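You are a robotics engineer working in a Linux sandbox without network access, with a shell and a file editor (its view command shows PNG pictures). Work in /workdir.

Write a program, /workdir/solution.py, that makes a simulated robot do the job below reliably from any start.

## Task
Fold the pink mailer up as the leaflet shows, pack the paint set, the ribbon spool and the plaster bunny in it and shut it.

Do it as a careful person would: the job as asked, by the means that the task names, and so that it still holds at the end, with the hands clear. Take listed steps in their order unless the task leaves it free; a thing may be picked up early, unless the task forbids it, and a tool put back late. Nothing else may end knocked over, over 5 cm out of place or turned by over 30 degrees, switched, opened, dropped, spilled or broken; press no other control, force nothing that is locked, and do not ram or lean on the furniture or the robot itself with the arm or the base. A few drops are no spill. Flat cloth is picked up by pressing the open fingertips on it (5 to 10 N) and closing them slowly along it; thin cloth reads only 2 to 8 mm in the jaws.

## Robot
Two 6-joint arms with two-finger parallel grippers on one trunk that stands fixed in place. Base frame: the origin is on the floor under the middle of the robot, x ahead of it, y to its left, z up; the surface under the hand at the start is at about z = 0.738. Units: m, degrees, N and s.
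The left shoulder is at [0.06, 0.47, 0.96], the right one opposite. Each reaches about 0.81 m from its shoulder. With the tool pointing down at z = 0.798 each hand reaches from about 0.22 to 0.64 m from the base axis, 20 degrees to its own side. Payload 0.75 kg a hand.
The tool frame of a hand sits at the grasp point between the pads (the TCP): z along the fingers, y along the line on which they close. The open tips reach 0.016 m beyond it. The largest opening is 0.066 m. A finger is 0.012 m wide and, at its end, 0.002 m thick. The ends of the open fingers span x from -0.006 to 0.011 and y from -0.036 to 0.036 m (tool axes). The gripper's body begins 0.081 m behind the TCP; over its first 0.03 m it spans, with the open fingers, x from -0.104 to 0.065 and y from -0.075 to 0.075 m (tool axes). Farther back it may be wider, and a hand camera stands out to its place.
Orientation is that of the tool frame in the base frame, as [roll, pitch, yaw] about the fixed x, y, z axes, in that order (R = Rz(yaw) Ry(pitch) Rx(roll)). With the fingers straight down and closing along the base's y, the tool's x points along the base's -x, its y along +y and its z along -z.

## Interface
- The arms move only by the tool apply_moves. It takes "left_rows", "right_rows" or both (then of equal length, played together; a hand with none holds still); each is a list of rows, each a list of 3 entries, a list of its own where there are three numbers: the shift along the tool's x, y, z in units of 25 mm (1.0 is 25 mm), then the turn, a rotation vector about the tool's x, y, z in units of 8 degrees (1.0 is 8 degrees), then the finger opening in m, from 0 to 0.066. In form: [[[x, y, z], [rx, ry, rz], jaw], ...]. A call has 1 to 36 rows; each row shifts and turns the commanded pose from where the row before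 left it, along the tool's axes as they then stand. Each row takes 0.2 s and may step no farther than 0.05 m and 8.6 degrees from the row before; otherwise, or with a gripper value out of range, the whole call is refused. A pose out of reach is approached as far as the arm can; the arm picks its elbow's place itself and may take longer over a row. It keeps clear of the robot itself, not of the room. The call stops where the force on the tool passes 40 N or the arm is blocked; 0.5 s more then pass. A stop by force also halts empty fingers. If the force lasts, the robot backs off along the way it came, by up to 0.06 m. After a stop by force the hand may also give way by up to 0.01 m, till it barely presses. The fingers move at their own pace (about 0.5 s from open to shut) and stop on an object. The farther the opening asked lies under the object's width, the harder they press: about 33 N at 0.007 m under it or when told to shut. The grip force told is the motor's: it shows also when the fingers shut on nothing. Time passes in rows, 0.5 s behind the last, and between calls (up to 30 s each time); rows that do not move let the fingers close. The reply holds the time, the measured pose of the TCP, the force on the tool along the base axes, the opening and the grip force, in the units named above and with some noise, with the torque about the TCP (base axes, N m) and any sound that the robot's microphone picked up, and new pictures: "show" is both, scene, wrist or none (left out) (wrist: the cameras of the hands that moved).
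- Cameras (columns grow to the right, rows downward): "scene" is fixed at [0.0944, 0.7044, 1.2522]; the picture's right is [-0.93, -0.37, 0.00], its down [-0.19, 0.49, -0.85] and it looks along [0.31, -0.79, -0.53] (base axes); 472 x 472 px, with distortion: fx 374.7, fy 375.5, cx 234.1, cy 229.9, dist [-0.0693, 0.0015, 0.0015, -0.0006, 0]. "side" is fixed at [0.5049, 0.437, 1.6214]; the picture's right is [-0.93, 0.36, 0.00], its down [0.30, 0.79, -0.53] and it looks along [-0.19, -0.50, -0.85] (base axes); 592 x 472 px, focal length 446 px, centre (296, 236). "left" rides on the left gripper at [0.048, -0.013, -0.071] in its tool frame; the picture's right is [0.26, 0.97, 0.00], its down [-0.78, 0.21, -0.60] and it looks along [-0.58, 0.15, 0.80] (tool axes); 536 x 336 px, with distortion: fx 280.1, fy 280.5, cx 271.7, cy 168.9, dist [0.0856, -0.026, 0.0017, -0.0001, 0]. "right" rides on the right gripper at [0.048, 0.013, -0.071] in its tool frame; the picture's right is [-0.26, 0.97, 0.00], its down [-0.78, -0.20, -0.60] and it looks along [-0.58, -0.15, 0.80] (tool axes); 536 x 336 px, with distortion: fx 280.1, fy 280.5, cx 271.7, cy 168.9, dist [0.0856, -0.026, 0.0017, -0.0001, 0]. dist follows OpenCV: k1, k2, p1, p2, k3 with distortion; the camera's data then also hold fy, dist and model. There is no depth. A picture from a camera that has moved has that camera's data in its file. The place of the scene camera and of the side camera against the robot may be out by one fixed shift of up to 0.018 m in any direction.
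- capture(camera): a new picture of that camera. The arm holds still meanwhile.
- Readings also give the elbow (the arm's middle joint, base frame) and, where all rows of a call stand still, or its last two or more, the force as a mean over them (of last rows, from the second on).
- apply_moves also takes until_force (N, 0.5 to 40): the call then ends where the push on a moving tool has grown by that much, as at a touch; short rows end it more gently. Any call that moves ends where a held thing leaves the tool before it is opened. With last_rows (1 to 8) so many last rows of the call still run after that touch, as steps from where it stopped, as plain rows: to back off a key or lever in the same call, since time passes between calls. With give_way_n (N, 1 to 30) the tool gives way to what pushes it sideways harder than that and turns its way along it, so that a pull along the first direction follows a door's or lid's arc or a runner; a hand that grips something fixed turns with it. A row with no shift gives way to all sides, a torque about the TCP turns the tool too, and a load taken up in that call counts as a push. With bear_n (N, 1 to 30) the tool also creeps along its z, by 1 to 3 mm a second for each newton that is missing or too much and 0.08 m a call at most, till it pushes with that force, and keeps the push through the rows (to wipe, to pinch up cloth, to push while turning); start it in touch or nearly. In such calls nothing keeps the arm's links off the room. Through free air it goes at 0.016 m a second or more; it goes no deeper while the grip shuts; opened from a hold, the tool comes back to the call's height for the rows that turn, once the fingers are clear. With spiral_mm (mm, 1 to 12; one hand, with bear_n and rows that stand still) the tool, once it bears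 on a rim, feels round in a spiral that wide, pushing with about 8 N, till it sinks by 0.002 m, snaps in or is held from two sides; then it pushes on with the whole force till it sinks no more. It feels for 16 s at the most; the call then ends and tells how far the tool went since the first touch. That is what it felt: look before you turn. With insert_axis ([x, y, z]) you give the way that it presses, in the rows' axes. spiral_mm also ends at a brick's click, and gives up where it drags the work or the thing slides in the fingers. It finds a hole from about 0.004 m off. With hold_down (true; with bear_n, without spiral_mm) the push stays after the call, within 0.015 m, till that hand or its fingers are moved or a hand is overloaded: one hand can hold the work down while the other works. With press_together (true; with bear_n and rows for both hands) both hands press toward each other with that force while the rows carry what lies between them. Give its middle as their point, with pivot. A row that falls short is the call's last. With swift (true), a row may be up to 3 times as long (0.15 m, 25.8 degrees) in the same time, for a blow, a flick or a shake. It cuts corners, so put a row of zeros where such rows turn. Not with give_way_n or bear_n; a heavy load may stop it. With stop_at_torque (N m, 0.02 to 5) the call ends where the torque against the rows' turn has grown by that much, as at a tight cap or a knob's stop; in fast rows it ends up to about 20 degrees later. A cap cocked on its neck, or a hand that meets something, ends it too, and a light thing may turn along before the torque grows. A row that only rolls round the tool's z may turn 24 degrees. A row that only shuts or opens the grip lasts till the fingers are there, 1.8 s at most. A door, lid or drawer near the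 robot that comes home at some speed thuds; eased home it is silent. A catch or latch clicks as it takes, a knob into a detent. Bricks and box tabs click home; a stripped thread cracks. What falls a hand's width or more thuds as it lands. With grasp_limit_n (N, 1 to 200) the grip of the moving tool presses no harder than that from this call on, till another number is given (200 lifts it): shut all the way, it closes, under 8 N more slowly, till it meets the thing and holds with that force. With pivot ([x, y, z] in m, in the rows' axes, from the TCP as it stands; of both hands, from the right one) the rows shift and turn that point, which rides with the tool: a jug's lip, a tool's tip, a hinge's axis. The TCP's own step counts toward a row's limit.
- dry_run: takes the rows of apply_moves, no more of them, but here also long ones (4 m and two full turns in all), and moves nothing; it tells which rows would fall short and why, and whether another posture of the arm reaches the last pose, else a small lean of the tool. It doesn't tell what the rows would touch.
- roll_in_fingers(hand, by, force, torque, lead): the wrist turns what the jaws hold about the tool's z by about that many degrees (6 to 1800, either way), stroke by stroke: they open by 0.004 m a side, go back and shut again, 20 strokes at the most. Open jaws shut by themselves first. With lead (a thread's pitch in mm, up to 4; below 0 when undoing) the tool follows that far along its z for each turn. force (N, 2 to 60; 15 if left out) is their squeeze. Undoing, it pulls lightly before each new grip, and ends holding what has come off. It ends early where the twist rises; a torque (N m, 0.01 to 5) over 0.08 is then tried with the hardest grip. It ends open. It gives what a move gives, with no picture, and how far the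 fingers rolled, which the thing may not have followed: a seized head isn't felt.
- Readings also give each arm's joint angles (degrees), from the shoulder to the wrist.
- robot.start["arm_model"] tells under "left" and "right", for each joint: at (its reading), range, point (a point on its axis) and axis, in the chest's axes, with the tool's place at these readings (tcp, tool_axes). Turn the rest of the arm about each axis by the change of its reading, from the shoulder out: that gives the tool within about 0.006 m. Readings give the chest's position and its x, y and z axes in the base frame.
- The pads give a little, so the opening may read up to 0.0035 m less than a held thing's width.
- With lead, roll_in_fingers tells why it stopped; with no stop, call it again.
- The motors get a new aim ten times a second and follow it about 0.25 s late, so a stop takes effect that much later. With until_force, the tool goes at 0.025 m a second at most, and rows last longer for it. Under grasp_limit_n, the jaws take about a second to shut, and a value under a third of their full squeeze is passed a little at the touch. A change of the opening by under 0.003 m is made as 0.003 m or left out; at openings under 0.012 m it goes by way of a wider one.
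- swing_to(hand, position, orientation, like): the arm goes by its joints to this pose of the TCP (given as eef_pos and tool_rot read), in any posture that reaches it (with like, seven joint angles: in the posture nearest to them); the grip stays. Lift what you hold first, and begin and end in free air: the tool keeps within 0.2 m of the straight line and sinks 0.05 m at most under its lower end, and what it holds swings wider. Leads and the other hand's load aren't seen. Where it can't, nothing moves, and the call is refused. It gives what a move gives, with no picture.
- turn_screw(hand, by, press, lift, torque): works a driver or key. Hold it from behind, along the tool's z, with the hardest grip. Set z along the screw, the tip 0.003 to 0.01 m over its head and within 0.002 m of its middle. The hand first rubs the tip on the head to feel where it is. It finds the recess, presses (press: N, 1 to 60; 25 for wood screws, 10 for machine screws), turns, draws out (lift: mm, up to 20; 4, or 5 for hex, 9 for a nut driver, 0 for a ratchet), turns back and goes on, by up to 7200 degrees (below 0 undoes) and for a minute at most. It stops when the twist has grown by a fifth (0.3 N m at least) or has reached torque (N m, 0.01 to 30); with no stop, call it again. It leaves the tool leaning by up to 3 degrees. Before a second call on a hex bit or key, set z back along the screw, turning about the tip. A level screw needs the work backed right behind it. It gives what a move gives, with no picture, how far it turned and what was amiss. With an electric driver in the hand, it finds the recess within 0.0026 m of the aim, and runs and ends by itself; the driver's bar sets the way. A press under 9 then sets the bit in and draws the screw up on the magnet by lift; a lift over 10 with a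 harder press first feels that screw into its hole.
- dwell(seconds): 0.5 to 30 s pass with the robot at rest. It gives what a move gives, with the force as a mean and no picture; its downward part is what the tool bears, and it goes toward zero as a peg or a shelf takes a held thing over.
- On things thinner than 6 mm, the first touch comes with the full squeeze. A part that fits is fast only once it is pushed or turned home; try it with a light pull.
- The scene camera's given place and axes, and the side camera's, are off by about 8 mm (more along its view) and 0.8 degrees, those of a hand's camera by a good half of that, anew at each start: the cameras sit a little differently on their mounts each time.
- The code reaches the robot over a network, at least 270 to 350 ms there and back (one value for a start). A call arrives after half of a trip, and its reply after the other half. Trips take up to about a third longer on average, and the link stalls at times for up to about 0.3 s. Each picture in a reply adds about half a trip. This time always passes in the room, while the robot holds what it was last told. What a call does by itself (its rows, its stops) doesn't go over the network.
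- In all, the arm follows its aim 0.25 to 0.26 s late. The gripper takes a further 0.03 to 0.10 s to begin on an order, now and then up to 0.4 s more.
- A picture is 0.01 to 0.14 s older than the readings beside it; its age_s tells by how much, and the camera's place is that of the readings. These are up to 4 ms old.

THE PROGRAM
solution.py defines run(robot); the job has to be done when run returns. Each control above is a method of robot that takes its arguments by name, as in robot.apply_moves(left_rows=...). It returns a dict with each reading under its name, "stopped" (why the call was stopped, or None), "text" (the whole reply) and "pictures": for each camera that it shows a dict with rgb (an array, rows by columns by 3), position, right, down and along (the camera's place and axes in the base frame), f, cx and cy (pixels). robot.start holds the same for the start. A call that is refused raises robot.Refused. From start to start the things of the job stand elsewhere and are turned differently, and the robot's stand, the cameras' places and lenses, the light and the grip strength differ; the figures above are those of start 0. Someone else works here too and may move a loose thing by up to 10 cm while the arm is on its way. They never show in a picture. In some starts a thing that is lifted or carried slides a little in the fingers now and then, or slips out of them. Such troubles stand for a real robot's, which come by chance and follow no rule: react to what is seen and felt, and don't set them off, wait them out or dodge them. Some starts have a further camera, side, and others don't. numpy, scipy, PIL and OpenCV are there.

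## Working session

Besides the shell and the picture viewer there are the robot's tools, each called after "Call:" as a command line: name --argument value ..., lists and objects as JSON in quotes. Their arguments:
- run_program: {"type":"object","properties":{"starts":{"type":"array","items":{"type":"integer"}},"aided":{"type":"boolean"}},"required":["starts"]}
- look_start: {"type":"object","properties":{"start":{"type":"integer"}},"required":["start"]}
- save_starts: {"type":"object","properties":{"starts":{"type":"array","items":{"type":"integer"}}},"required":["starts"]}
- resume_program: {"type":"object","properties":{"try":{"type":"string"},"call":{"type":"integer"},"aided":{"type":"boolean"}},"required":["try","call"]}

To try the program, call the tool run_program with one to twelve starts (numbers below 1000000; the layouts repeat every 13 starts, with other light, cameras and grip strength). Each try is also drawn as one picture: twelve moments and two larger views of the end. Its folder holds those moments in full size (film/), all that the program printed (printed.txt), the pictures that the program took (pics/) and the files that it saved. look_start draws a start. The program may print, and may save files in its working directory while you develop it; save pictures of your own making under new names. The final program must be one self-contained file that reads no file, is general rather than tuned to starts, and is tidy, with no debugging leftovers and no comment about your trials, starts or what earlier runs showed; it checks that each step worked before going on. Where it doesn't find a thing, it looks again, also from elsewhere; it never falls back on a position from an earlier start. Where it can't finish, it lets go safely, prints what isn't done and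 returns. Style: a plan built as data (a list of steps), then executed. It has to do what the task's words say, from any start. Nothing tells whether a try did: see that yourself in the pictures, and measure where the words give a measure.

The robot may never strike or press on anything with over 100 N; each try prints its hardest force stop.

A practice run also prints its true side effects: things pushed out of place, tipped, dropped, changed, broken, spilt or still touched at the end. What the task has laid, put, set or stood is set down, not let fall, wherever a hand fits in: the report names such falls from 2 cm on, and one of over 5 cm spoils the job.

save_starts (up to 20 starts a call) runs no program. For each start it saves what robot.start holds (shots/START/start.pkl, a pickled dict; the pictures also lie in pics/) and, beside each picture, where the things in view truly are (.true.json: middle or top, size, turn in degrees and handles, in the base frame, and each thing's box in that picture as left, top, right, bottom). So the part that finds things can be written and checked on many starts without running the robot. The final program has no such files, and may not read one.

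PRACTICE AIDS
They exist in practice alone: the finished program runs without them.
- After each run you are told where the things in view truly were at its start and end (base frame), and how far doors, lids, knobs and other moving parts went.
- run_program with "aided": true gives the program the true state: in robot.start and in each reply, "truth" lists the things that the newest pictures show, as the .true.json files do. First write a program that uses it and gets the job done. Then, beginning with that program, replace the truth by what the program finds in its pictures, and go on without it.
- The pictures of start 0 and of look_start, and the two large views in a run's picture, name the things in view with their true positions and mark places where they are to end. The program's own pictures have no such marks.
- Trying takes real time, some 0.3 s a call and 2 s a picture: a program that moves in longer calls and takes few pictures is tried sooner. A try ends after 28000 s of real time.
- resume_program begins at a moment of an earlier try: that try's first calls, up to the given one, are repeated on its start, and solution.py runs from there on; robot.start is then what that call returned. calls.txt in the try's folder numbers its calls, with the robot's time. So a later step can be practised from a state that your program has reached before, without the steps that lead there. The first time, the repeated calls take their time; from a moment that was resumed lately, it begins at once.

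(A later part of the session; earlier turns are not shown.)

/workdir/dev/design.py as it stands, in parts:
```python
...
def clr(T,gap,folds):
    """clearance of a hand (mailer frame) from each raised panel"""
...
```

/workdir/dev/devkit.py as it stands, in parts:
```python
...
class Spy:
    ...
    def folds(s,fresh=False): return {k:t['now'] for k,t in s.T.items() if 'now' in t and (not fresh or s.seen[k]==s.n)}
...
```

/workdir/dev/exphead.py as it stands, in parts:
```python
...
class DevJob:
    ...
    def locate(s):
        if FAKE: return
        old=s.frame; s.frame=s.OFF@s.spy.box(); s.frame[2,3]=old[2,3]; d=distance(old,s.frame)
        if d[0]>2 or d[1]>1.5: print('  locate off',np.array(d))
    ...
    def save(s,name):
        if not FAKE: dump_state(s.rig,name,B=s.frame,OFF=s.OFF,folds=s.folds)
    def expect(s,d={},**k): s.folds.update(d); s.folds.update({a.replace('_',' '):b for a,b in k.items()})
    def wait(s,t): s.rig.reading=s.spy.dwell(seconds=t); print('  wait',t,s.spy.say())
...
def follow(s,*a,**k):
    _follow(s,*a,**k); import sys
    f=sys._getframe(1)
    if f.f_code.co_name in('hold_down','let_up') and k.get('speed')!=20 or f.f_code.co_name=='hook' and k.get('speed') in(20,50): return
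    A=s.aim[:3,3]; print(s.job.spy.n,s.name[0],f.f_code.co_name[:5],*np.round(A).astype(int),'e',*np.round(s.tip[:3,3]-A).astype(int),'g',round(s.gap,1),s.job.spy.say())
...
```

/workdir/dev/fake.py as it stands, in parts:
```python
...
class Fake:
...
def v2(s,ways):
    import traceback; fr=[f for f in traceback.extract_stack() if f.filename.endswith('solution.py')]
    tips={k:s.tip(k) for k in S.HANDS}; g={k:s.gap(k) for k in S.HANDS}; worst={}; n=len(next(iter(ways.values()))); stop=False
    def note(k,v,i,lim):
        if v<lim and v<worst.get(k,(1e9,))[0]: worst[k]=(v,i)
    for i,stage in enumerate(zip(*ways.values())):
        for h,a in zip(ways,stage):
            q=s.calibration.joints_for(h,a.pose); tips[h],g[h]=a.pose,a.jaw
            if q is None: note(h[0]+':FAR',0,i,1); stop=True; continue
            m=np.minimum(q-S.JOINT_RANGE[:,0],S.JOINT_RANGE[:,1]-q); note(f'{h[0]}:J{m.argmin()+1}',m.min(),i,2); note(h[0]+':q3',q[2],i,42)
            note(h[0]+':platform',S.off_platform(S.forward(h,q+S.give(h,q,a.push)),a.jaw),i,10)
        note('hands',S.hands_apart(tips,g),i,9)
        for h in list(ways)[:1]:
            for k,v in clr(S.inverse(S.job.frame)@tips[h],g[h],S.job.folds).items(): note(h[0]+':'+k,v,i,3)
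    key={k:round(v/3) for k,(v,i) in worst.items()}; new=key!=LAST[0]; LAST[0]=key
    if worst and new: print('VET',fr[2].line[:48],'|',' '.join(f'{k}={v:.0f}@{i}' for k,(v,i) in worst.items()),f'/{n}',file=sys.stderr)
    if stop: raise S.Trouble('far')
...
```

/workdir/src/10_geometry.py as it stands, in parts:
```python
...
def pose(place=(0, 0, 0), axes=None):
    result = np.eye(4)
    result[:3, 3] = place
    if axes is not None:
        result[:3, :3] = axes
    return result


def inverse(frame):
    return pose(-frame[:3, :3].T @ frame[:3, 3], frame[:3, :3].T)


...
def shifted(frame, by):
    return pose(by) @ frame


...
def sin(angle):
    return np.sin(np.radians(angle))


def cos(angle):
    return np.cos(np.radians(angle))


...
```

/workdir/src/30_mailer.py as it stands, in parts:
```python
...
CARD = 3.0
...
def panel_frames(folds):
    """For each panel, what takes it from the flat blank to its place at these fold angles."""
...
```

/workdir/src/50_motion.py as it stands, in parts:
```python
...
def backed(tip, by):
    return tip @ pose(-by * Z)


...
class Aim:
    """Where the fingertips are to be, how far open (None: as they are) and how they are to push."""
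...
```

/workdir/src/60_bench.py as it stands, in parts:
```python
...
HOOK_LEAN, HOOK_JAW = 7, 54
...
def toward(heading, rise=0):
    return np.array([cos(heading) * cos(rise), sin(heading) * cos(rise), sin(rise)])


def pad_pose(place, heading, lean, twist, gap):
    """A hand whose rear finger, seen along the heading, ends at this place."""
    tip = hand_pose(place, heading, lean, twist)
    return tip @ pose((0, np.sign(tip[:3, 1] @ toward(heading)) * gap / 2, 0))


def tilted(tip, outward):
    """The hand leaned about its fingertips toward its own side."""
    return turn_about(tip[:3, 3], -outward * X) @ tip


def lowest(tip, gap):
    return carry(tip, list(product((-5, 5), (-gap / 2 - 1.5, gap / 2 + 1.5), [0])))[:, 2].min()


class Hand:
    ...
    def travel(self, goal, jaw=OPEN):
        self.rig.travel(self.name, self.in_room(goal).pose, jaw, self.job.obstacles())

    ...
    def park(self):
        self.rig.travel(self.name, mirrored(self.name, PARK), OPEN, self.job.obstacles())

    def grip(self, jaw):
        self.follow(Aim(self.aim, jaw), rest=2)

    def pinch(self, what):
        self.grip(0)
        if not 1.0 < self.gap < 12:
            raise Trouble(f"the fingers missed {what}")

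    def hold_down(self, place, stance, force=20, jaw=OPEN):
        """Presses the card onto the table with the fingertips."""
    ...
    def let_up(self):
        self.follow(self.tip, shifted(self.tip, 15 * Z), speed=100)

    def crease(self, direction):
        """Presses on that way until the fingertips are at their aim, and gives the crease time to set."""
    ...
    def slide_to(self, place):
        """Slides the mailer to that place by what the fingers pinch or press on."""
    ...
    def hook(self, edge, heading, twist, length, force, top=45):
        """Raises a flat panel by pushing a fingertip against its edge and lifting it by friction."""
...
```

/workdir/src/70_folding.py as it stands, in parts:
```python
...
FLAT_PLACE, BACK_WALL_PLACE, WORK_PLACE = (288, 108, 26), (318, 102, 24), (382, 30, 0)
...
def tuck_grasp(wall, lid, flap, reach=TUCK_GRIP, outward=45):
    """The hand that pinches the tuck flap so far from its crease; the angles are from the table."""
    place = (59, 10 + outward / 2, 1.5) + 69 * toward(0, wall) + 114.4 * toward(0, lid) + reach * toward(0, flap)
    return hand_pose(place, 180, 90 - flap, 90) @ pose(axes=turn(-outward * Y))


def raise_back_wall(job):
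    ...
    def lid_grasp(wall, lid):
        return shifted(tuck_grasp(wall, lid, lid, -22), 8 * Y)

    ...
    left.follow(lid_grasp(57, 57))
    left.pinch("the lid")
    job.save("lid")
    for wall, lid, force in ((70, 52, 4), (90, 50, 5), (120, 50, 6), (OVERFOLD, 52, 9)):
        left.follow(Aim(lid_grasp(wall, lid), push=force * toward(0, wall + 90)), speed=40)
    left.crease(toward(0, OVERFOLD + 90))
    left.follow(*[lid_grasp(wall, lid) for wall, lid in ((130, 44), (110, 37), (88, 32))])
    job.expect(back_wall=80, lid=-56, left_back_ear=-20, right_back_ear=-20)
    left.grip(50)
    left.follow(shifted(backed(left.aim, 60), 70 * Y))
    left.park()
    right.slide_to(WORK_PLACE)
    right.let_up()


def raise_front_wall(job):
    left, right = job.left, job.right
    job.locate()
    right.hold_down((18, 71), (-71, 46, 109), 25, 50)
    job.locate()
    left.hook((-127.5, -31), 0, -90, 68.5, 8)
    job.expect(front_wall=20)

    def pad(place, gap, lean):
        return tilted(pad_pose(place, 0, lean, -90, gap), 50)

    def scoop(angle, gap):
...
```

Call:
resume_program --try "018_start9" --call 52 --aided true

```text
start 9: the program ran to its end; ended at 212 s after 42 calls; force stops 0; side effects: kit box front is still touched; picture: runs/030_start9/film.png
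truly, at the start (base frame, m): pink mailer middle [0.335, -0.019, 0.742], turned -77.0 degrees; paint set middle [0.558, -0.388, 0.757], turned -171.0 degrees; pink mailer inside top [0.339, -0.018, 0.744], turned -77.0 degrees; ribbon spool middle [0.55, -0.318, 0.756], turned -174.0 degrees; plaster bunny middle [0.566, -0.468, 0.776], turned -84.0 degrees; pink mailer back wall middle [0.426, 0.001, 0.742], turned to -0.0 degrees (shut 90.0, open 0.0); pink mailer left outer wall middle [0.307, 0.106, 0.742], turned to -0.0 degrees (shut 90.0, open 0.0); pink mailer left back ear middle [0.4, 0.114, 0.742], turned to 0.0 degrees (shut 90.0, open 0.0); pink mailer front wall middle [0.244, -0.04, 0.742], turned to 0.0 degrees (shut 90.0, open 0.0); pink mailer left wall top middle [0.299, 0.143, 0.742], turned to 0.0 degrees (shut 90.0, open 0.0); pink mailer left front ear middle [0.22, 0.074, 0.742], turned to -0.0 degrees (shut 90.0, open 0.0); pink mailer right outer wall middle [0.363, -0.144, 0.742], turned to -0.0 degrees (shut 90.0, open 0.0); pink mailer right back ear middle [0.45, -0.113, 0.742], turned to 0.0 degrees (shut 90.0, open 0.0); pink mailer lid middle [0.516, 0.021, 0.742], turned to -0.0 degrees (shut 90.0, open 0.0); pink mailer left inner wall middle [0.291, 0.179, 0.742], turned to 0.0 degrees (shut 90.0, open 0.0); pink mailer right front ear middle [0.27, -0.153, 0.742], turned to -0.0 degrees (shut 90.0, open 0.0)
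truly, at the end (base frame, m): pink mailer middle [0.361, 0.07, 0.743], turned -62.0 degrees; paint set middle [0.558, -0.388, 0.757], turned -171.0 degrees; pink mailer inside top [0.365, 0.072, 0.744], turned -62.0 degrees; ribbon spool middle [0.55, -0.318, 0.756], turned -174.0 degrees; plaster bunny middle [0.566, -0.468, 0.776], turned -84.0 degrees; pink mailer front wall middle [0.279, 0.026, 0.742], turned to 0.0 degrees (shut 90.0, open 0.0); pink mailer right front ear middle [0.335, -0.076, 0.743], turned to 0.1 degrees (shut 90.0, open 0.0); pink mailer right outer wall middle [0.422, -0.043, 0.743], turned to 0.0 degrees (shut 90.0, open 0.0); pink mailer right wall top middle [0.44, -0.076, 0.743], turned to -0.0 degrees (shut 90.0, open 0.0); pink mailer back wall middle [0.42, 0.102, 0.776], turned to 77.7 degrees (shut 90.0, open 0.0); pink mailer right back ear middle [0.483, 0.007, 0.772], turned to -25.6 degrees (shut 90.0, open 0.0); pink mailer right inner wall middle [0.457, -0.109, 0.743], turned to -0.0 degrees (shut 90.0, open 0.0); pink mailer left front ear middle [0.225, 0.129, 0.743], turned to 0.0 degrees (shut 90.0, open 0.0); pink mailer left lid wing middle [0.423, 0.225, 0.831], turned to 1.1 degrees (shut 90.0, open 0.0); pink mailer left outer wall middle [0.301, 0.183, 0.743], turned to 0.0 degrees (shut 90.0, open 0.0); pink mailer right lid wing middle [0.525, 0.036, 0.831], turned to 1.1 degrees (shut 90.0, open 0.0)
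truly, parts that move: pink mailer back wall turns from 90 (shut) to 0 (open) degrees: -0 at the start, -0 to 154 on the way, 77.7 at the end; pink mailer left outer wall turns from 90 (shut) to 0 (open) degrees: -0 at the start, -0 to -0 on the way, 0 at the end; pink mailer left back ear turns from 90 (shut) to 0 (open) degrees: 0 at the start, -53 to 0 on the way, -27.8 at the end; pink mailer front wall turns from 90 (shut) to 0 (open) degrees: 0 at the start, 0 to 0.8 on the way, 0 at the end; pink mailer left wall top turns from 90 (shut) to 0 (open) degrees: 0 at the start, 0 to 0 on the way, 0 at the end; pink mailer left front ear turns from 90 (shut) to 0 (open) degrees: -0 at the start, -0 to -0 on the way, 0 at the end; pink mailer right outer wall turns from 90 (shut) to 0 (open) degrees: -0 at the start, -0 to 0.1 on the way, 0 at the end; pink mailer right back ear turns from 90 (shut) to 0 (open) degrees: 0 at the start, -53 to 0.1 on the way, -25.6 at the end
```

```bash
cd /workdir && ./out 200 | tail -n +25
```

```text
88 l creas 57 40 111 e -7 -3 0 g 2.2 LBE-53 L-99 RBE-53
89 l raise 140 41 119 e 1 -1 1 g 1.9 BW90 LBE-28 LLW1 L-58 RBE-28 RLW1
90 l grip 140 41 119 e 1 -1 1 g 49.6 BW82
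91 l raise 176 153 142 e 4 0 0 g 49.6 BW81
*a,**k); import sys
    ~~~~~~~^^^^^^^^^^
  File "solution.py", line 826, in follow
    self.rig.move(paths, speed, rest, **options)
    ~~~~~~~~~~~~~^^^^^^^^^^^^^^^^^^^^^^^^^^^^^^^
  File "solution.py", line 705, in move
    self.vet(ways)
    ~~~~~~~~^^^^^^
  File "solution.py", line 690, in vet
    raise Trouble("an arm cannot follow its path")
<run_path>.Trouble: an arm cannot follow its path
```

```bash
cd /workdir && python3 - <<'E'
p='src/70_folding.py'; s=open(p).read()
s=s.replace('''    left.grip(50)
    left.follow(shifted(backed(left.aim, 60), 70 * Y))
    left.park()
    right.slide_to(WORK_PLACE)
    right.let_up()
''','''    left.grip(40)
    wing = shifted(tuck_grasp(82, 27, 27, -50, 80), 65 * Y)
    left.follow(shifted(lid_grasp(82, 27), 75 * Y), wing)
    left.pinch("the lid's wing")
    right.let_up()
    right.park()
    left.slide_to(WORK_PLACE)
    left.grip(40)
    left.follow(backed(left.aim, 45))
    left.park()
''')
open(p,'w').write(s)
E
./mk
```

```text
calls 74 okVET left.grip(40) | l:L.f=-3@0 l:TF.f=-9@0 l:LLW.f=-2@0 /1
VET left.follow(shifted(lid_grasp(82, 27), 75 * Y),  | l:L.f=-1@0 l:TF.f=-5@0 l:LLW.f=-0@0 /13
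VET left.pinch("the lid's wing") | l:LLW.f=-7@0 /1
VET left.slide_to(WORK_PLACE) | l:LLW.f=-13@5 l:L.f=-9@6 l:TF.f=-11@6 l:LLW.cam=-0@8 l:TF.rail=-16@11 /13
VET left.hook((-127.5, -31), 0, -90, 68.5, 8) | hands=8@0 /2
VET left.hook((-127.5, -31), 0, -90, 68.5, 8) | hands=9@2 /8
VET left.follow(shifted(scoop(20, 54).pose, -8 * X + | l:FW.f=2@2 l:table=1@2 /3
VET left.follow(scoop(20, 54), scoop(35, 54), scoop( | l:table=-1@1 l:FW.f=-5@3 l:LFE.f=3@2 /11
VET left.follow(bend(angle), speed=30) | l:FW.f=1@0 l:LFE.f=1@0 /3
VET left.follow(bend(angle), speed=30) | l:FW.f=-3@0 hands=8@2 l:LFE.f=3@2 /3
VET left.follow(bend(angle), speed=30) | hands=8@0 l:FW.f=-2@0 /3
VET left.follow(bend(angle), speed=30) | l:FW.f=-0@1 /3
VET left.follow(*[bend(angle).pose for angle in (130 | l:FW.f=0@0 hands=8@3 /12
```

Call:
resume_program --try "018_start9" --call 52 --aided true

```text
start 9: the program ran to its end; ended at 249 s after 56 calls; force stops 1, the hardest at 40 N; side effects: kit box is still touched; kit box front is still touched; picture: runs/031_start9/film.png
truly, at the start (base frame, m): pink mailer middle [0.335, -0.019, 0.742], turned -77.0 degrees; paint set middle [0.558, -0.388, 0.757], turned -171.0 degrees; pink mailer inside top [0.339, -0.018, 0.744], turned -77.0 degrees; ribbon spool middle [0.55, -0.318, 0.756], turned -174.0 degrees; plaster bunny middle [0.566, -0.468, 0.776], turned -84.0 degrees; pink mailer back wall middle [0.426, 0.001, 0.742], turned to -0.0 degrees (shut 90.0, open 0.0); pink mailer left outer wall middle [0.307, 0.106, 0.742], turned to -0.0 degrees (shut 90.0, open 0.0); pink mailer left back ear middle [0.4, 0.114, 0.742], turned to 0.0 degrees (shut 90.0, open 0.0); pink mailer front wall middle [0.244, -0.04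, 0.742], turned to 0.0 degrees (shut 90.0, open 0.0); pink mailer left wall top middle [0.299, 0.143, 0.742], turned to 0.0 degrees (shut 90.0, open 0.0); pink mailer left front ear middle [0.22, 0.074, 0.742], turned to -0.0 degrees (shut 90.0, open 0.0); pink mailer right outer wall middle [0.363, -0.144, 0.742], turned to -0.0 degrees (shut 90.0, open 0.0); pink mailer right back ear middle [0.45, -0.113, 0.742], turned to 0.0 degrees (shut 90.0, open 0.0); pink mailer lid middle [0.516, 0.021, 0.742], turned to -0.0 degrees (shut 90.0, open 0.0); pink mailer left inner wall middle [0.291, 0.179, 0.742], turned to 0.0 degrees (shut 90.0, open 0.0); pink mailer right front ear middle [0.27, -0.153, 0.742], turned to -0.0 degrees (shut 90.0, open 0.0)
truly, at the end (base frame, m): pink mailer middle [0.38, 0.034, 0.742], turned -90.0 degrees; paint set middle [0.558, -0.388, 0.757], turned -171.0 degrees; pink mailer inside top [0.384, 0.034, 0.744], turned -90.0 degrees; ribbon spool middle [0.55, -0.318, 0.756], turned -174.0 degrees; plaster bunny middle [0.566, -0.468, 0.776], turned -84.0 degrees; pink mailer front wall middle [0.287, 0.034, 0.743], turned to 1.4 degrees (shut 90.0, open 0.0); pink mailer right outer wall middle [0.379, -0.094, 0.743], turned to 0.1 degrees (shut 90.0, open 0.0); pink mailer right back ear middle [0.457, -0.081, 0.772], turned to -24.8 degrees (shut 90.0, open 0.0); pink mailer right wall top middle [0.379, -0.132, 0.743], turned to 0.1 degrees (shut 90.0, open 0.0); pink mailer right front ear middle [0.287, -0.082, 0.743], turned to 0.4 degrees (shut 90.0, open 0.0); pink mailer back wall middle [0.447, 0.033, 0.776], turned to 77.4 degrees (shut 90.0, open 0.0); pink mailer right inner wall middle [0.379, -0.169, 0.743], turned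 to 0.0 degrees (shut 90.0, open 0.0); pink mailer right lid wing middle [0.505, -0.075, 0.835], turned to 1.3 degrees (shut 90.0, open 0.0); pink mailer left front ear middle [0.289, 0.151, 0.743], turned to 0.0 degrees (shut 90.0, open 0.0); pink mailer lid middle [0.506, 0.033, 0.834], turned to -52.1 degrees (shut 90.0, open 0.0); pink mailer left outer wall middle [0.381, 0.162, 0.743], turned to 0.0 degrees (shut 90.0, open 0.0)
truly, parts that move: pink mailer back wall turns from 90 (shut) to 0 (open) degrees: -0 at the start, -0 to 152.7 on the way, 77.4 at the end; pink mailer left outer wall turns from 90 (shut) to 0 (open) degrees: -0 at the start, -0 to -0 on the way, 0 at the end; pink mailer left back ear turns from 90 (shut) to 0 (open) degrees: 0 at the start, -49.2 to 0.1 on the way, -24.8 at the end; pink mailer front wall turns from 90 (shut) to 0 (open) degrees: 0 at the start, 0 to 1.4 on the way, 1.4 at the end; pink mailer left wall top turns from 90 (shut) to 0 (open) degrees: 0 at the start, 0 to 0 on the way, 0 at the end; pink mailer left front ear turns from 90 (shut) to 0 (open) degrees: -0 at the start, -0 to -0 on the way, 0 at the end; pink mailer right outer wall turns from 90 (shut) to 0 (open) degrees: -0 at the start, -0 to 0.2 on the way, 0.1 at the end; pink mailer right back ear turns from 90 (shut) to 0 (open) degrees: 0 at the start, -49.2 to 0.1 on the way, -24.8 at the end
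```

```bash
cd /workdir && ./out 200 | tail -n +25
```

```text
85 l creas 57 41 111 e -6 -1 -1 g 2.2 BW153 LBE-49 LLW2 RBE-49 RLW2
86 l raise 140 40 119 e 0 0 -1 g 1.9 BW89 LBE-26 LLW1 L-58 RBE-26 RLW1
87 l grip 140 40 119 e 0 0 0 g 40.0 BW82 L-57
88 l raise 126 115 99 e 2 -1 -1 g 40.0 BW80
89 l grip 126 115 99 e 1 -1 -1 g 1.9 BW81 LLW0 L-54
94 l grip 128 113 99 e 0 0 -2 g 40.0 @377,34,0 BW78 LBE-25 L-52 RBE-25
95 l raise 136 157 103 e 2 1 -4 g 40.0 
== state back at call 96
  locate off [4.2 1.3]
100 r hold_ 18 71 7 e 3 1 0 g 49.6 
106 l hook -98 -31 5 e -3 2 -2 g 54.1 
107 l hook -101 -31 5 e 1 2 -1 g 56.3 
   ! 108 stops so far: 1, the hardest at 40 N
   ! 108 stopped in row 4 (right hand): the force on the tool passed its limit at 40 N (the readings are from after the stop); the commanded pose is now the measured one
ay in ways.items()}, rest, **options)
               ^^^^^^^^^^^^^^^^^^^^^^^^^^^^^^^^^^^^^^^^^^^^^^^^
  File "solution.py", line 670, in send
    raise Trouble(self.reading["stopped"] or "an arm fell short of its aim")
<run_path>.Trouble: stopped in row 4 (right hand): the force on the tool passed its limit at 40 N (the readings are from after the stop); the commanded pose is now the measured one
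```

```bash
cd /workdir && python3 - <<'E'
import pickle,numpy as np
for r in ('031','026'):
    L=pickle.load(open(f'runs/{r}_start9/log.pkl','rb'))
    print(r,' '.join(f"{e['n']}:{np.linalg.norm(e['rep']['right_contact_force']):.0f}" for e in L))
print(L[-25]['rep']['right_contact_force'])
E
sed -i 's/(-71, 46, 109), 25, 50)/(-71, 46, 109), 20, 50)/' src/70_folding.py
cat > dev/exp.py <<'E'
STATE='031_start9/state_back.pkl'
def body(job):
    raise_front_wall(job); job.save('front')
E
./mk 2>/dev/null
```

```text
031 53:18 54:20 55:7 56:22 57:22 58:23 59:23 60:23 61:23 62:23 63:22 64:21 65:23 66:24 67:18 68:18 69:5 70:7 71:9 72:30 73:31 74:29 75:27 76:29 77:28 78:31 79:31 80:34 81:33 82:34 83:35 84:35 85:34 86:30 87:29 88:29 89:29 90:11 91:8 92:6 93:5 94:5 95:5 96:5 97:8 98:8 99:9 100:30 101:28 102:28 103:29 104:29 105:29 106:28 107:33 108:1
026 53:18 54:18 55:10 56:7 57:23 58:24 59:24 60:24 61:24 62:23 63:23 64:22 65:22 66:26 67:25 68:23 69:20 70:18 71:18 72:3 73:9 74:9 75:7 76:26 77:22 78:23 79:26 80:28 81:28 82:25 83:26 84:25 85:26 86:25 87:28 88:9 89:10 90:5 91:5 92:5 93:6 94:8 95:8 96:27 97:27 98:28 99:27 100:27 101:28 102:27 103:27 104:29 105:23 106:29 107:28 108:10 109:7 110:3 111:25 112:25 113:25 114:26 115:33 116:34 117:27 118:26 119:27 120:27 121:26 122:27 123:27 124:27
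[-2.6, -2.8, 26.7]
calls 30 ok
```

Call:
resume_program --try "031_start9" --call 96 --aided true

```text
start 9: the program ran to its end; ended at 256 s after 16 calls; force stops 0; side effects: kit box is still touched; picture: runs/032_start9/film.png
truly, at the start (base frame, m): pink mailer middle [0.335, -0.019, 0.742], turned -77.0 degrees; paint set middle [0.558, -0.388, 0.757], turned -171.0 degrees; pink mailer inside top [0.339, -0.018, 0.744], turned -77.0 degrees; ribbon spool middle [0.55, -0.318, 0.756], turned -174.0 degrees; plaster bunny middle [0.566, -0.468, 0.776], turned -84.0 degrees; pink mailer back wall middle [0.426, 0.001, 0.742], turned to -0.0 degrees (shut 90.0, open 0.0); pink mailer left outer wall middle [0.307, 0.106, 0.742], turned to -0.0 degrees (shut 90.0, open 0.0); pink mailer left back ear middle [0.4, 0.114, 0.742], turned to 0.0 degrees (shut 90.0, open 0.0); pink mailer front wall middle [0.244, -0.04, 0.742], turned to 0.0 degrees (shut 90.0, open 0.0); pink mailer left wall top middle [0.299, 0.143, 0.742], turned to 0.0 degrees (shut 90.0, open 0.0); pink mailer left front ear middle [0.22, 0.074, 0.742], turned to -0.0 degrees (shut 90.0, open 0.0); pink mailer right outer wall middle [0.363, -0.144, 0.742], turned to -0.0 degrees (shut 90.0, open 0.0); pink mailer right back ear middle [0.45, -0.113, 0.742], turned to 0.0 degrees (shut 90.0, open 0.0); pink mailer lid middle [0.516, 0.021, 0.742], turned to -0.0 degrees (shut 90.0, open 0.0); pink mailer left inner wall middle [0.291, 0.179, 0.742], turned to 0.0 degrees (shut 90.0, open 0.0); pink mailer right front ear middle [0.27, -0.153, 0.742], turned to -0.0 degrees (shut 90.0, open 0.0)
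truly, at the end (base frame, m): pink mailer middle [0.384, 0.036, 0.742], turned -92.0 degrees; paint set middle [0.558, -0.388, 0.757], turned -171.0 degrees; pink mailer inside top [0.388, 0.036, 0.744], turned -92.0 degrees; ribbon spool middle [0.55, -0.318, 0.756], turned -174.0 degrees; plaster bunny middle [0.566, -0.468, 0.776], turned -84.0 degrees; pink mailer right outer wall middle [0.38, -0.092, 0.743], turned to 0.0 degrees (shut 90.0, open 0.0); pink mailer right back ear middle [0.457, -0.08, 0.772], turned to -24.7 degrees (shut 90.0, open 0.0); pink mailer front wall middle [0.29, 0.039, 0.743], turned to 0.1 degrees (shut 90.0, open 0.0); pink mailer right wall top middle [0.379, -0.13, 0.743], turned to 0.1 degrees (shut 90.0, open 0.0); pink mailer back wall middle [0.45, 0.034, 0.776], turned to 77.4 degrees (shut 90.0, open 0.0); pink mailer right front ear middle [0.288, -0.078, 0.743], turned to 0.4 degrees (shut 90.0, open 0.0); pink mailer right inner wall middle [0.377, -0.167, 0.743], turned to 0.0 degrees (shut 90.0, open 0.0); pink mailer right lid wing middle [0.506, -0.076, 0.835], turned to 1.3 degrees (shut 90.0, open 0.0); pink mailer lid middle [0.51, 0.032, 0.834], turned to -52.1 degrees (shut 90.0, open 0.0); pink mailer left front ear middle [0.295, 0.155, 0.743], turned to 0.0 degrees (shut 90.0, open 0.0); pink mailer left back ear middle [0.464, 0.147, 0.772], turned to -24.7 degrees (shut 90.0, open 0.0)
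truly, parts that move: pink mailer back wall turns from 90 (shut) to 0 (open) degrees: -0 at the start, -0 to 152.7 on the way, 77.4 at the end; pink mailer left outer wall turns from 90 (shut) to 0 (open) degrees: -0 at the start, -0 to -0 on the way, 0 at the end; pink mailer left back ear turns from 90 (shut) to 0 (open) degrees: 0 at the start, -49.2 to 0.1 on the way, -24.7 at the end; pink mailer front wall turns from 90 (shut) to 0 (open) degrees: 0 at the start, 0 to 0.7 on the way, 0.1 at the end; pink mailer left wall top turns from 90 (shut) to 0 (open) degrees: 0 at the start, 0 to 0 on the way, 0 at the end; pink mailer left front ear turns from 90 (shut) to 0 (open) degrees: -0 at the start, -0 to -0 on the way, 0 at the end; pink mailer right outer wall turns from 90 (shut) to 0 (open) degrees: -0 at the start, -0 to 0.2 on the way, 0 at the end; pink mailer right back ear turns from 90 (shut) to 0 (open) degrees: 0 at the start, -49.2 to 0.1 on the way, -24.7 at the end
```

```bash
cd /workdir && ./out 200 | tail -n 22
```

```text
/workdir/runs/032_start9/
  locate off [4.2 1.3]
100 r hold_ 18 71 7 e 2 0 0 g 49.9 @377,34,0 BW78 LBE-25 L-52 RBE-25 RLW1 TF-3
109 l hook -98 -31 5 e -3 -1 -1 g 54.1 @378,34,0 BW77
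110 l hook -101 -31 4 e 1 -1 0 g 56.0 
111 l hook -81 -31 52 e 33 19 -6 g 54.1 @384,36,-2
112 l hook -109 -31 52 e 0 -2 2 g 54.1 
 line 1074, in body
    raise_front_wall(job); job.save('front')
    ~~~~~~~~~~~~~~~~^^^^^
  File "solution.py", line 977, in raise_front_wall
    left.hook((-127.5, -31), 0, -90, 68.5, 8)
    ~~~~~~~~~^^^^^^^^^^^^^^^^^^^^^^^^^^^^^^^^
  File "solution.py", line 907, in hook
    raise Trouble("the fingertip slipped off the card's edge")
<run_path>.Trouble: the fingertip slipped off the card's edge
```

```bash
cd /workdir
cp src/70_folding.py dev/old70.py
python3 - <<'E'
p='src/60_bench.py'; s=open(p).read()
a=s.index('def tilted'); b=s.index('def lowest')
s=s[:a]+'''def grasp(panel, place, bearing, camera, folds):
    """A hand that pinches a panel at that place of the flat blank, reaching in from that bearing,
    with its camera to the left (1) or the right (-1) of the bearing."""
    across, along = toward(bearing + 90 * camera), -toward(bearing)
    flat = pose((*place, CARD / 2), np.column_stack([across, np.cross(along, across), along]))
    return panel_frames(folds)[panel] @ flat


'''+s[b:]
open(p,'w').write(s)
E
cat > src/70_folding.py <<'E'


# ---------------------------------------------------------------- folding

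BACK_WALL_PLACE, WORK_PLACE = (318, 102, 24), (382, 30, 0)
OVERFOLD = 148
END = {"front": -1, "back": 1}
EAR_CAMERA = {"front": 1, "back": -1}


def ear_grasp(end, wall, ear, reach=24, slant=45):
    return grasp(f"left {end} ear", (92 * END[end], 90 + reach), 90 - slant * END[end], EAR_CAMERA[end],
                 {f"{end} wall": wall, f"left {end} ear": ear})


def lid_grasp(wall, slope, place=(220, 40), bearing=45):
    return grasp("lid", place, bearing, 1, {"back wall": wall, "lid": slope - wall})


def take_ear(job, end):
    """Stands a flat ear up and pinches it, as a handle for its wall."""
    hand, middle, twist = job.left, 90 * END[end], 90 + 90 * EAR_CAMERA[end]
    hand.hook((middle, 145), -90, twist, 55, 5.5, 50)

    def pad(angle):
        place = (middle, 90 + 55 * cos(angle), 55 * sin(angle) - 17)
        return pad_pose(place, -90, HOOK_LEAN * (64 - angle) / 42, twist, HOOK_JAW)

    hand.follow(shifted(pad(22), 9 * Y + 30 * Z), shifted(pad(22), 9 * Y + Z))
    hand.follow(*[Aim(pad(angle), push=-Y) for angle in (22, 35, 50, 64)],
                Aim(ear_grasp(end, 0, 90, 35, 0), 14), ear_grasp(end, 0, 90), speed=40)
    hand.pinch("the ear")
    job.expect({f"left {end} ear": 87})


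def raise_back_wall(job):
    left, right = job.left, job.right
    right.hold_down((88, 70), (-80, 40, 100))
    job.locate()
    take_ear(job, "back")
    right.let_up()
    right.park()
    left.slide_to(BACK_WALL_PLACE)
    right.hold_down((-52, 33), (-67, 40, -67))
    job.locate()
    job.save("ear")
    left.follow(*[ear_grasp("back", wall, ear) for wall, ear in
                  ((20, 80), (40, 60), (60, 35), (80, 0), (95, -30), (105, -45))], rest=10)
    left.follow(*[ear_grasp("back", wall, ear) for wall, ear in ((85, -25), (70, -10))])
    left.grip(50)
    job.expect(back_wall=52, left_back_ear=0)
    left.follow(backed(left.aim, 50))
    left.travel(lid_grasp(52, 52, (200, 165), 60))
    left.follow(lid_grasp(52, 52, (200, 120), 60), lid_grasp(52, 52, (220, 100)), lid_grasp(52, 52))
    left.pinch("the lid")
    for wall, slope, force in ((70, 52, 4), (90, 50, 5), (120, 50, 6), (OVERFOLD, 52, 9)):
        left.follow(Aim(lid_grasp(wall, slope), push=force * toward(0, wall + 90)), speed=40)
    left.crease(toward(0, OVERFOLD + 90))
    left.follow(*[lid_grasp(wall, slope) for wall, slope in ((130, 44), (110, 37), (88, 32))])
    job.expect(back_wall=80, lid=-54, left_back_ear=-22, right_back_ear=-22)
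    left.grip(40)
    left.follow(lid_grasp(82, 27, (220, 115)), lid_grasp(82, 27, (192, 115), 80))
    left.pinch("the lid's wing")
    right.let_up()
    right.park()
    left.slide_to(WORK_PLACE)
    left.grip(40)
    left.follow(backed(left.aim, 45))
    left.park()


def raise_front_wall(job):
    left, right = job.left, job.right
    job.locate()
    right.hold_down((-88, 50), (-90, 20, 90))
    job.locate()
    take_ear(job, "front")
    right.let_up()
    right.hold_down((30, 40), (0, 0, 0))
    job.locate()
    job.save("ear2")
    for wall, ear in ((20, 80), (40, 60), (60, 35), (80, 5), (100, -25), (125, -45), (OVERFOLD, -50)):
        job.expect(front_wall=wall, left_front_ear=ear)
        left.follow(Aim(ear_grasp("front", wall, ear), push=6 * (wall > 130) * toward(180, wall + 90)))
    left.crease(toward(180, OVERFOLD + 90))
    left.follow(*[ear_grasp("front", wall, ear) for wall, ear in ((130, -40), (110, -30), (90, -25))])
    job.expect(front_wall=90, left_front_ear=-25, right_front_ear=-25)
    left.grip(40)
    left.follow(backed(left.aim, 50))
    left.park()
E
cat > dev/exp.py <<'E'
STATE='004_start9/state_cal.pkl'
def body(job):
    raise_back_wall(job); job.save('back')
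    raise_front_wall(job); job.save('front')
E
./mk
```

```text
calls 12 
s
    ~~~~~~~^^^^^^^^^^
  File "/workdir/solution.py", line 829, in follow
    self.rig.move(paths, speed, rest, **options)
    ~~~~~~~~~~~~~^^^^^^^^^^^^^^^^^^^^^^^^^^^^^^^
  File "/workdir/solution.py", line 705, in move
    self.vet(ways)
    ~~~~~~~~^^^^^^
  File "/workdir/dev/fake.py", line 36, in v2
    if stop: raise S.Trouble('far')
             ^^^^^^^^^^^^^^^^^^^^^^
solution.Trouble: farVET take_ear(job, "back") | l:J2=-1@14 l:q3=34@14 l:FAR=0@15 /16
```

```bash
cd /workdir && python3 - <<'E'
p='src/70_folding.py'; s=open(p).read()
s=s.replace("Aim(ear_grasp(end, 0, 90, 35, 0), 14), ear_grasp(end, 0, 90), speed=40)","Aim(ear_grasp(end, 0, 90, 35, 0), 14), ear_grasp(end, 0, 90, slant=0), speed=40)")
s=s.replace('''    job.save("ear")
''','''    job.save("ear")
    left.grip(14)
    left.follow(ear_grasp("back", 0, 90))
    left.pinch("the ear")
''').replace('''    job.save("ear2")
''','''    job.save("ear2")
    left.grip(14)
    left.follow(ear_grasp("front", 0, 90))
    left.pinch("the ear")
''')
open(p,'w').write(s)
E
./mk 2>&1 | cut -c1-200
```

```text
VET left.slide_to(BACK_WALL_PLACE) | l:LBE.f=-4@0 /11
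VET left.grip(14) | l:LBE.f=3@0 /1
VET left.pinch("the ear") | l:LBE.f=-4@0 /1
VET left.follow(*[ear_grasp("back", wall, ear) for w | l:LBE.f=-7@4 l:J6=-6@8 /28
VET left.follow(backed(left.aim, 50)) | l:LLW.f=2@0 /5
VET left.pinch("the lid") | l:L.f=-2@0 l:TF.f=-2@0 l:LLW.f=-2@0 /1
VET left.follow(Aim(lid_grasp(wall, slope), push=for | l:L.f=-9@0 l:TF.f=-11@1 l:LLW.f=-4@1 /3
VET left.follow(Aim(lid_grasp(wall, slope), push=for | l:TF.f=0@0 /3
VET left.follow(Aim(lid_grasp(wall, slope), push=for | l:LLW.rail=2@4 /5
VET left.follow(Aim(lid_grasp(wall, slope), push=for | l:LLW.rail=-11@2 /5
VET left.crease(toward(0, OVERFOLD + 90)) | l:LLW.rail=-8@0 /1
VET left.follow(*[lid_grasp(wall, slope) for wall, s | l:L.rail=3@0 l:LLW.rail=-16@0 l:TF.D405=0@3 l:L.f=-13@6 l:TF.f=-13@8 l:LLW.f=-13@6 /9
VET left.grip(40) | l:L.f=1@0 l:TF.f=-4@0 l:LLW.f=1@0 /1
VET left.follow(lid_grasp(82, 27, (220, 115)), lid_g | l:L.f=3@0 l:TF.f=-1@0 /13
VET left.pinch("the lid's wing") | l:LLW.f=-4@0 /1
VET left.slide_to(WORK_PLACE) | l:LLW.f=-13@4 l:L.f=-6@5 l:TF.f=-7@6 l:LLW.cam=-2@7 l:TF.rail=-16@11 /13
VET take_ear(job, "front") | hands=-2@7 /11
VET take_ear(job, "front") | hands=1@0 /1
VET left.grip(14) | l:LFE.f=3@0 /1
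VET left.follow(ear_grasp("front", 0, 90)) | l:LFE.f=3@0 l:platform=-15@6 /7
VET left.pinch("the ear") | l:platform=-15@0 l:LFE.f=-4@0 /1
VET left.follow(Aim(ear_grasp("front", wall, ear), p | l:platform=-9@0 l:LFE.f=-6@0 /4
VET left.follow(Aim(ear_grasp("front", wall, ear), p | l:LFE.f=-8@0 /5
VET left.follow(Aim(ear_grasp("front", wall, ear), p | l:LFE.f=-5@0 /5
VET left.follow(Aim(ear_grasp("front", wall, ear), p | l:LFE.f=-8@0 /4
VET left.crease(toward(180, OVERFOLD + 90)) | l:LFE.f=-2@0 /1
VET left.follow(*[ear_grasp("front", wall, ear) for  | l:LFE.f=-7@3 /10
calls 88 ok
```

```bash
cd /workdir && python3 - <<'E'
p='src/70_folding.py'; s=open(p).read()
s=s.replace('EAR_CAMERA = {"front": 1, "back": -1}\n','').replace("EAR_CAMERA[end],\n","1,\n").replace("hand, middle, twist = job.left, 90 * END[end], 90 + 90 * EAR_CAMERA[end]","hand, middle, twist = job.left, 90 * END[end], 180")
s=s.replace("BACK_WALL_PLACE, WORK_PLACE = (318, 102, 24), (382, 30, 0)","BACK_WALL_PLACE, FRONT_WALL_PLACE, WORK_PLACE = (318, 102, 24), (395, 40, -8), (382, 30, 0)")
s=s.replace("left.slide_to(WORK_PLACE)","left.slide_to(FRONT_WALL_PLACE)").replace("(192, 115), 80)","(192, 115), 95)").replace("right.hold_down((-88, 50), (-90, 20, 90))","right.hold_down((-88, 60), (-90, 30, 90))")
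open(p,'w').write(s)
p='dev/fake.py'; s=open(p).read()
s=s.replace("for k,v in clr(S.inverse(S.job.frame)@tips[h],g[h],S.job.folds).items(): note(h[0]+':'+k,v,i,3)","for k,v in clr(S.inverse(S.job.frame)@tips[h],g[h],S.job.folds).items():\n                if (not k.endswith('.f') or os.environ.get('F')) and 'slide_to' not in fr[2].line: note(h[0]+':'+k,v,i,3)")
open(p,'w').write(s)
E
./mk 2>&1 | cut -c1-200
```

```text
VET left.follow(Aim(lid_grasp(wall, slope), push=for | l:LLW.rail=2@4 /5
VET left.follow(Aim(lid_grasp(wall, slope), push=for | l:LLW.rail=-11@2 /5
VET left.crease(toward(0, OVERFOLD + 90)) | l:LLW.rail=-8@0 /1
VET left.follow(*[lid_grasp(wall, slope) for wall, s | l:L.rail=3@0 l:LLW.rail=-16@0 l:TF.D405=0@3 /9
VET right.hold_down((30, 40), (0, 0, 0)) | r:q3=39@21 /23
VET left.follow(ear_grasp("front", 0, 90)) | l:platform=9@6 /7
VET left.follow(Aim(ear_grasp("front", wall, ear), p | r:q3=40@0 /4
calls 87 ok
```

Call:
resume_program --try "004_start9" --call 35 --aided true

```text
start 9: the program ran to its end; ended at 306 s after 95 calls; force stops 0; side effects: kit box is still touched; picture: runs/033_start9/film.png
truly, at the start (base frame, m): pink mailer middle [0.335, -0.019, 0.742], turned -77.0 degrees; paint set middle [0.558, -0.388, 0.757], turned -171.0 degrees; pink mailer inside top [0.339, -0.018, 0.744], turned -77.0 degrees; ribbon spool middle [0.55, -0.318, 0.756], turned -174.0 degrees; plaster bunny middle [0.566, -0.468, 0.776], turned -84.0 degrees; pink mailer back wall middle [0.426, 0.001, 0.742], turned to -0.0 degrees (shut 90.0, open 0.0); pink mailer left outer wall middle [0.307, 0.106, 0.742], turned to -0.0 degrees (shut 90.0, open 0.0); pink mailer left back ear middle [0.4, 0.114, 0.742], turned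 to 0.0 degrees (shut 90.0, open 0.0); pink mailer front wall middle [0.244, -0.04, 0.742], turned to 0.0 degrees (shut 90.0, open 0.0); pink mailer left wall top middle [0.299, 0.143, 0.742], turned to 0.0 degrees (shut 90.0, open 0.0); pink mailer left front ear middle [0.22, 0.074, 0.742], turned to -0.0 degrees (shut 90.0, open 0.0); pink mailer right outer wall middle [0.363, -0.144, 0.742], turned to -0.0 degrees (shut 90.0, open 0.0); pink mailer right back ear middle [0.45, -0.113, 0.742], turned to 0.0 degrees (shut 90.0, open 0.0); pink mailer lid middle [0.516, 0.021, 0.742], turned to -0.0 degrees (shut 90.0, open 0.0); pink mailer left inner wall middle [0.291, 0.179, 0.742], turned to 0.0 degrees (shut 90.0, open 0.0); pink mailer right front ear middle [0.27, -0.153, 0.742], turned to -0.0 degrees (shut 90.0, open 0.0)
truly, at the end (base frame, m): pink mailer middle [0.393, 0.044, 0.742], turned -98.0 degrees; paint set middle [0.558, -0.388, 0.757], turned -171.0 degrees; pink mailer inside top [0.397, 0.043, 0.744], turned -98.0 degrees; ribbon spool middle [0.55, -0.318, 0.756], turned -174.0 degrees; plaster bunny middle [0.566, -0.468, 0.776], turned -84.0 degrees; pink mailer back wall middle [0.459, 0.035, 0.776], turned to 78.3 degrees (shut 90.0, open 0.0); pink mailer right back ear middle [0.453, -0.08, 0.773], turned to -24.8 degrees (shut 90.0, open 0.0); pink mailer right outer wall middle [0.376, -0.083, 0.743], turned to 0.1 degrees (shut 90.0, open 0.0); pink mailer front wall middle [0.334, 0.052, 0.777], turned to 87.9 degrees (shut 90.0, open 0.0); pink mailer right front ear middle [0.31, -0.061, 0.775], turned to -16.1 degrees (shut 90.0, open 0.0); pink mailer right wall top middle [0.37, -0.12, 0.743], turned to 0.1 degrees (shut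 90.0, open 0.0); pink mailer lid middle [0.517, 0.026, 0.835], turned to -52.7 degrees (shut 90.0, open 0.0); pink mailer right lid wing middle [0.502, -0.08, 0.835], turned to 1.3 degrees (shut 90.0, open 0.0); pink mailer left back ear middle [0.479, 0.149, 0.774], turned to -9.4 degrees (shut 90.0, open 0.0); pink mailer right inner wall middle [0.365, -0.157, 0.743], turned to 0.1 degrees (shut 90.0, open 0.0); pink mailer left outer wall middle [0.411, 0.171, 0.743], turned to 0.0 degrees (shut 90.0, open 0.0)
truly, parts that move: pink mailer back wall turns from 90 (shut) to 0 (open) degrees: -0 at the start, -1 to 152.2 on the way, 78.3 at the end; pink mailer left outer wall turns from 90 (shut) to 0 (open) degrees: -0 at the start, -0 to 0.2 on the way, 0 at the end; pink mailer left back ear turns from 90 (shut) to 0 (open) degrees: 0 at the start, -48.3 to 90.8 on the way, -9.4 at the end; pink mailer front wall turns from 90 (shut) to 0 (open) degrees: 0 at the start, 0 to 148.3 on the way, 87.9 at the end; pink mailer left wall top turns from 90 (shut) to 0 (open) degrees: 0 at the start, 0 to 0 on the way, -0 at the end; pink mailer left front ear turns from 90 (shut) to 0 (open) degrees: -0 at the start, -48.5 to 89.3 on the way, -11.1 at the end; pink mailer right outer wall turns from 90 (shut) to 0 (open) degrees: -0 at the start, -0 to 0.8 on the way, 0.1 at the end; pink mailer right back ear turns from 90 (shut) to 0 (open) degrees: 0 at the start, -47.4 to 0.6 on the way, -24.8 at the end
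```

```bash
cd /workdir && ./out 200
```

```text
/workdir/runs/033_start9/
41 r hold_ 88 70 6 e 1 0 0 g 65.9 @335,-19,13
47 l hook 90 116 4 e 0 2 -1 g 54.7 
48 l hook 90 118 4 e 0 -1 0 g 55.7 
49 l hook 90 99 46 e 0 2 -2 g 55.7 LBE48
50 l hook 90 126 45 e 1 -1 0 g 54.1 LBE22
51 l take_ 90 123 8 e 1 -1 1 g 54.1 
52 l take_ 92 90 25 e 0 3 -2 g 14.7 LBE78
53 l grip 92 90 25 e 0 1 -2 g 2.2 LBE88
62 r hold_ -52 33 6 e 1 0 0 g 65.9 @320,105,25 t1 BW-1 FW1 LBE90 RBE1 RFE1 ROW1
  locate off [2.8 0.1]
== state ear at call 62
63 l grip 89 92 26 e 1 0 1 g 14.1 @321,105,25 t0 BW0 FW0 LBE81
64 l raise 92 90 25 e 2 1 -1 g 14.1 LBE82
65 l grip 92 90 25 e 2 1 -1 g 1.9 LBE91
67 l raise 67 107 38 e 0 0 3 g 2.2 BW102 LBE-46
68 l raise 74 114 31 e 2 0 2 g 2.2 BW68 LBE-11
69 l grip 74 114 31 e 2 0 3 g 49.6 BW48 LBE-5 LLW1
70 l raise 92 148 62 e 3 0 2 g 49.6 
72 l raise 158 40 128 e 0 0 -1 g 65.9 
73 l grip 158 40 128 e 1 -1 -1 g 1.9 BW51
74 l raise 139 40 139 e -2 -1 3 g 2.6 BW66 L-9
75 l raise 118 40 141 e -1 -1 6 g 3.2 BW83 L-27 TF-1
76 l raise 84 40 132 e -8 -2 2 g 2.6 BW123 L-70 ROW0
77 l raise 57 40 111 e 3 -1 2 g 1.9 BW145 LBE-22 L-94 RBE-20
78 l creas 57 40 111 e -4 -2 -2 g 1.9 BW152 LBE-47 L-98 RBE-45 RLW1
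79 l creas 57 40 111 e -5 -2 -2 g 1.9 LLW2 RBE-46
80 l creas 57 40 111 e -5 -2 -2 g 1.9 LBE-48 RBE-47 RLW2
81 l creas 57 40 111 e -5 -2 -3 g 1.9 
82 l raise 139 40 119 e 2 -1 -1 g 1.9 BW86 LBE-9 LLW1 L-54 RBE-25 RLW1
83 l grip 139 40 119 e 2 -1 0 g 40.0 BW81
84 l raise 126 115 99 e 1 -3 0 g 40.0 
85 l grip 126 115 99 e 1 -2 0 g 1.9 
90 l grip 127 112 99 e 1 0 -1 g 40.0 @392,43,-7 BW78 LLW0 L-53
91 l raise 124 157 98 e 2 1 -4 g 40.0 
== state back at call 92
  locate off [2.5 0.1]
95 r hold_ -88 60 6 e -1 -1 1 g 65.9 @393,43,-7
100 l hook -90 116 4 e 0 2 0 g 55.0 
101 l hook -90 118 3 e 0 -1 1 g 55.7 
102 l hook -90 99 46 e 0 -4 3 g 55.0 LFE56
103 l hook -90 126 45 e 2 0 2 g 54.4 @392,43,-7 LFE26
104 l take_ -90 123 8 e 0 0 1 g 54.4 
105 l take_ -92 90 25 e 0 3 0 g 14.4 LFE79
106 l grip -92 90 25 e 0 1 0 g 2.2 LFE88
112 r hold_ 30 40 3 e 0 -1 0 g 65.6 @393,44,-7 LFE89
== state ear2 at call 112
113 l grip -92 89 25 e 0 1 0 g 14.1 @392,44,-7 LFE81
114 l raise -92 90 26 e -1 2 -1 g 14.1 LFE80
115 l grip -92 90 26 e -1 0 -1 g 1.9 LFE89
116 l raise -82 94 35 e -1 0 -1 g 1.9 @393,44,-7 FW20 LFE80
117 l raise -71 102 39 e -1 0 -2 g 1.9 @393,44,-8 FW38 LFE60
118 l raise -64 110 37 e -3 1 -2 g 2.2 @393,44,-7 FW57 LFE36
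119 l raise -63 114 34 e -2 1 -2 g 1.9 FW79 LFE6
120 l raise -63 112 36 e -4 1 -3 g 2.2 FW98 LFE-24
121 l raise -54 107 38 e -4 1 -2 g 1.9 FW124 LFE-44
122 l raise -41 105 35 e -3 2 -1 g 2.2 @393,44,-8 FW147 LFE-48 RFE-25
123 l creas -41 105 35 e -2 2 -2 g 2.2 FW148 RFE-30
124 l creas -41 105 35 e -2 2 -2 g 2.2 RFE-32
125 l creas -41 105 35 e -2 2 -2 g 2.2 
126 l creas -41 105 35 e -2 2 -2 g 2.2 RFE-33
127 l raise -69 112 35 e -1 2 -2 g 1.9 FW91 LFE-25 RFE-16
128 l grip -69 112 35 e -1 2 -2 g 40.0 FW88 LFE-11
129 l raise -84 144 70 e 3 2 3 g 40.0 
== state front at call 130
```

```bash
cd /workdir
cat >> src/70_folding.py <<'E'


def ear_top_grasp(end, wall, ear):
    return grasp(f"left {end} ear", (103 * END[end], 120), 90 - 80 * END[end], 1,
                 {f"{end} wall": wall, f"left {end} ear": ear})


def fold_ear(job, side, end):
    hand, name = job.hands[side], f"{side} {end} ear"
    wall, ear = job.folds[f"{end} wall"], max(job.folds[name], -15)
    hand.travel(backed(ear_top_grasp(end, wall, ear), 45), 50)
    hand.follow(ear_top_grasp(end, wall, ear))
    hand.pinch("the ear")
    hand.follow(*[ear_top_grasp(end, *angles) for angles in np.linspace((wall, ear), (88, 153), 9)], rest=20)
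    hand.follow(*[ear_top_grasp(end, 88, ear) for ear in (135, 115, 95)])
    hand.grip(25)
    job.expect({name: 90})
    hand.follow(backed(hand.aim, 45))
E
cat > dev/exp.py <<'E'
STATE='033_start9/state_front.pkl'
def body(job):
    job.expect(left_front_ear=-11,left_back_ear=-10,right_front_ear=-16)
    job.locate()
    job.right.hold_down((10,125),(-90,35,90),12)
    fold_ear(job,'left','back')
    fold_ear(job,'left','front')
    job.left.follow(ear_top_grasp('front',88,90)); job.left.pinch('x')
    job.right.let_up()
    job.left.slide_to((375,0,0)); job.left.grip(25); job.left.follow(backed(job.left.aim,45))
    job.left.hold_down((10,125),(-90,35,90),12)
    job.locate()
    fold_ear(job,'right','back')
    fold_ear(job,'right','front')
    job.left.let_up(); job.left.park(); job.right.park(); job.wait(2)
    job.save('ears')
E
./mk 2>&1 | cut -c1-200
```

```text
calls 48 ok
```

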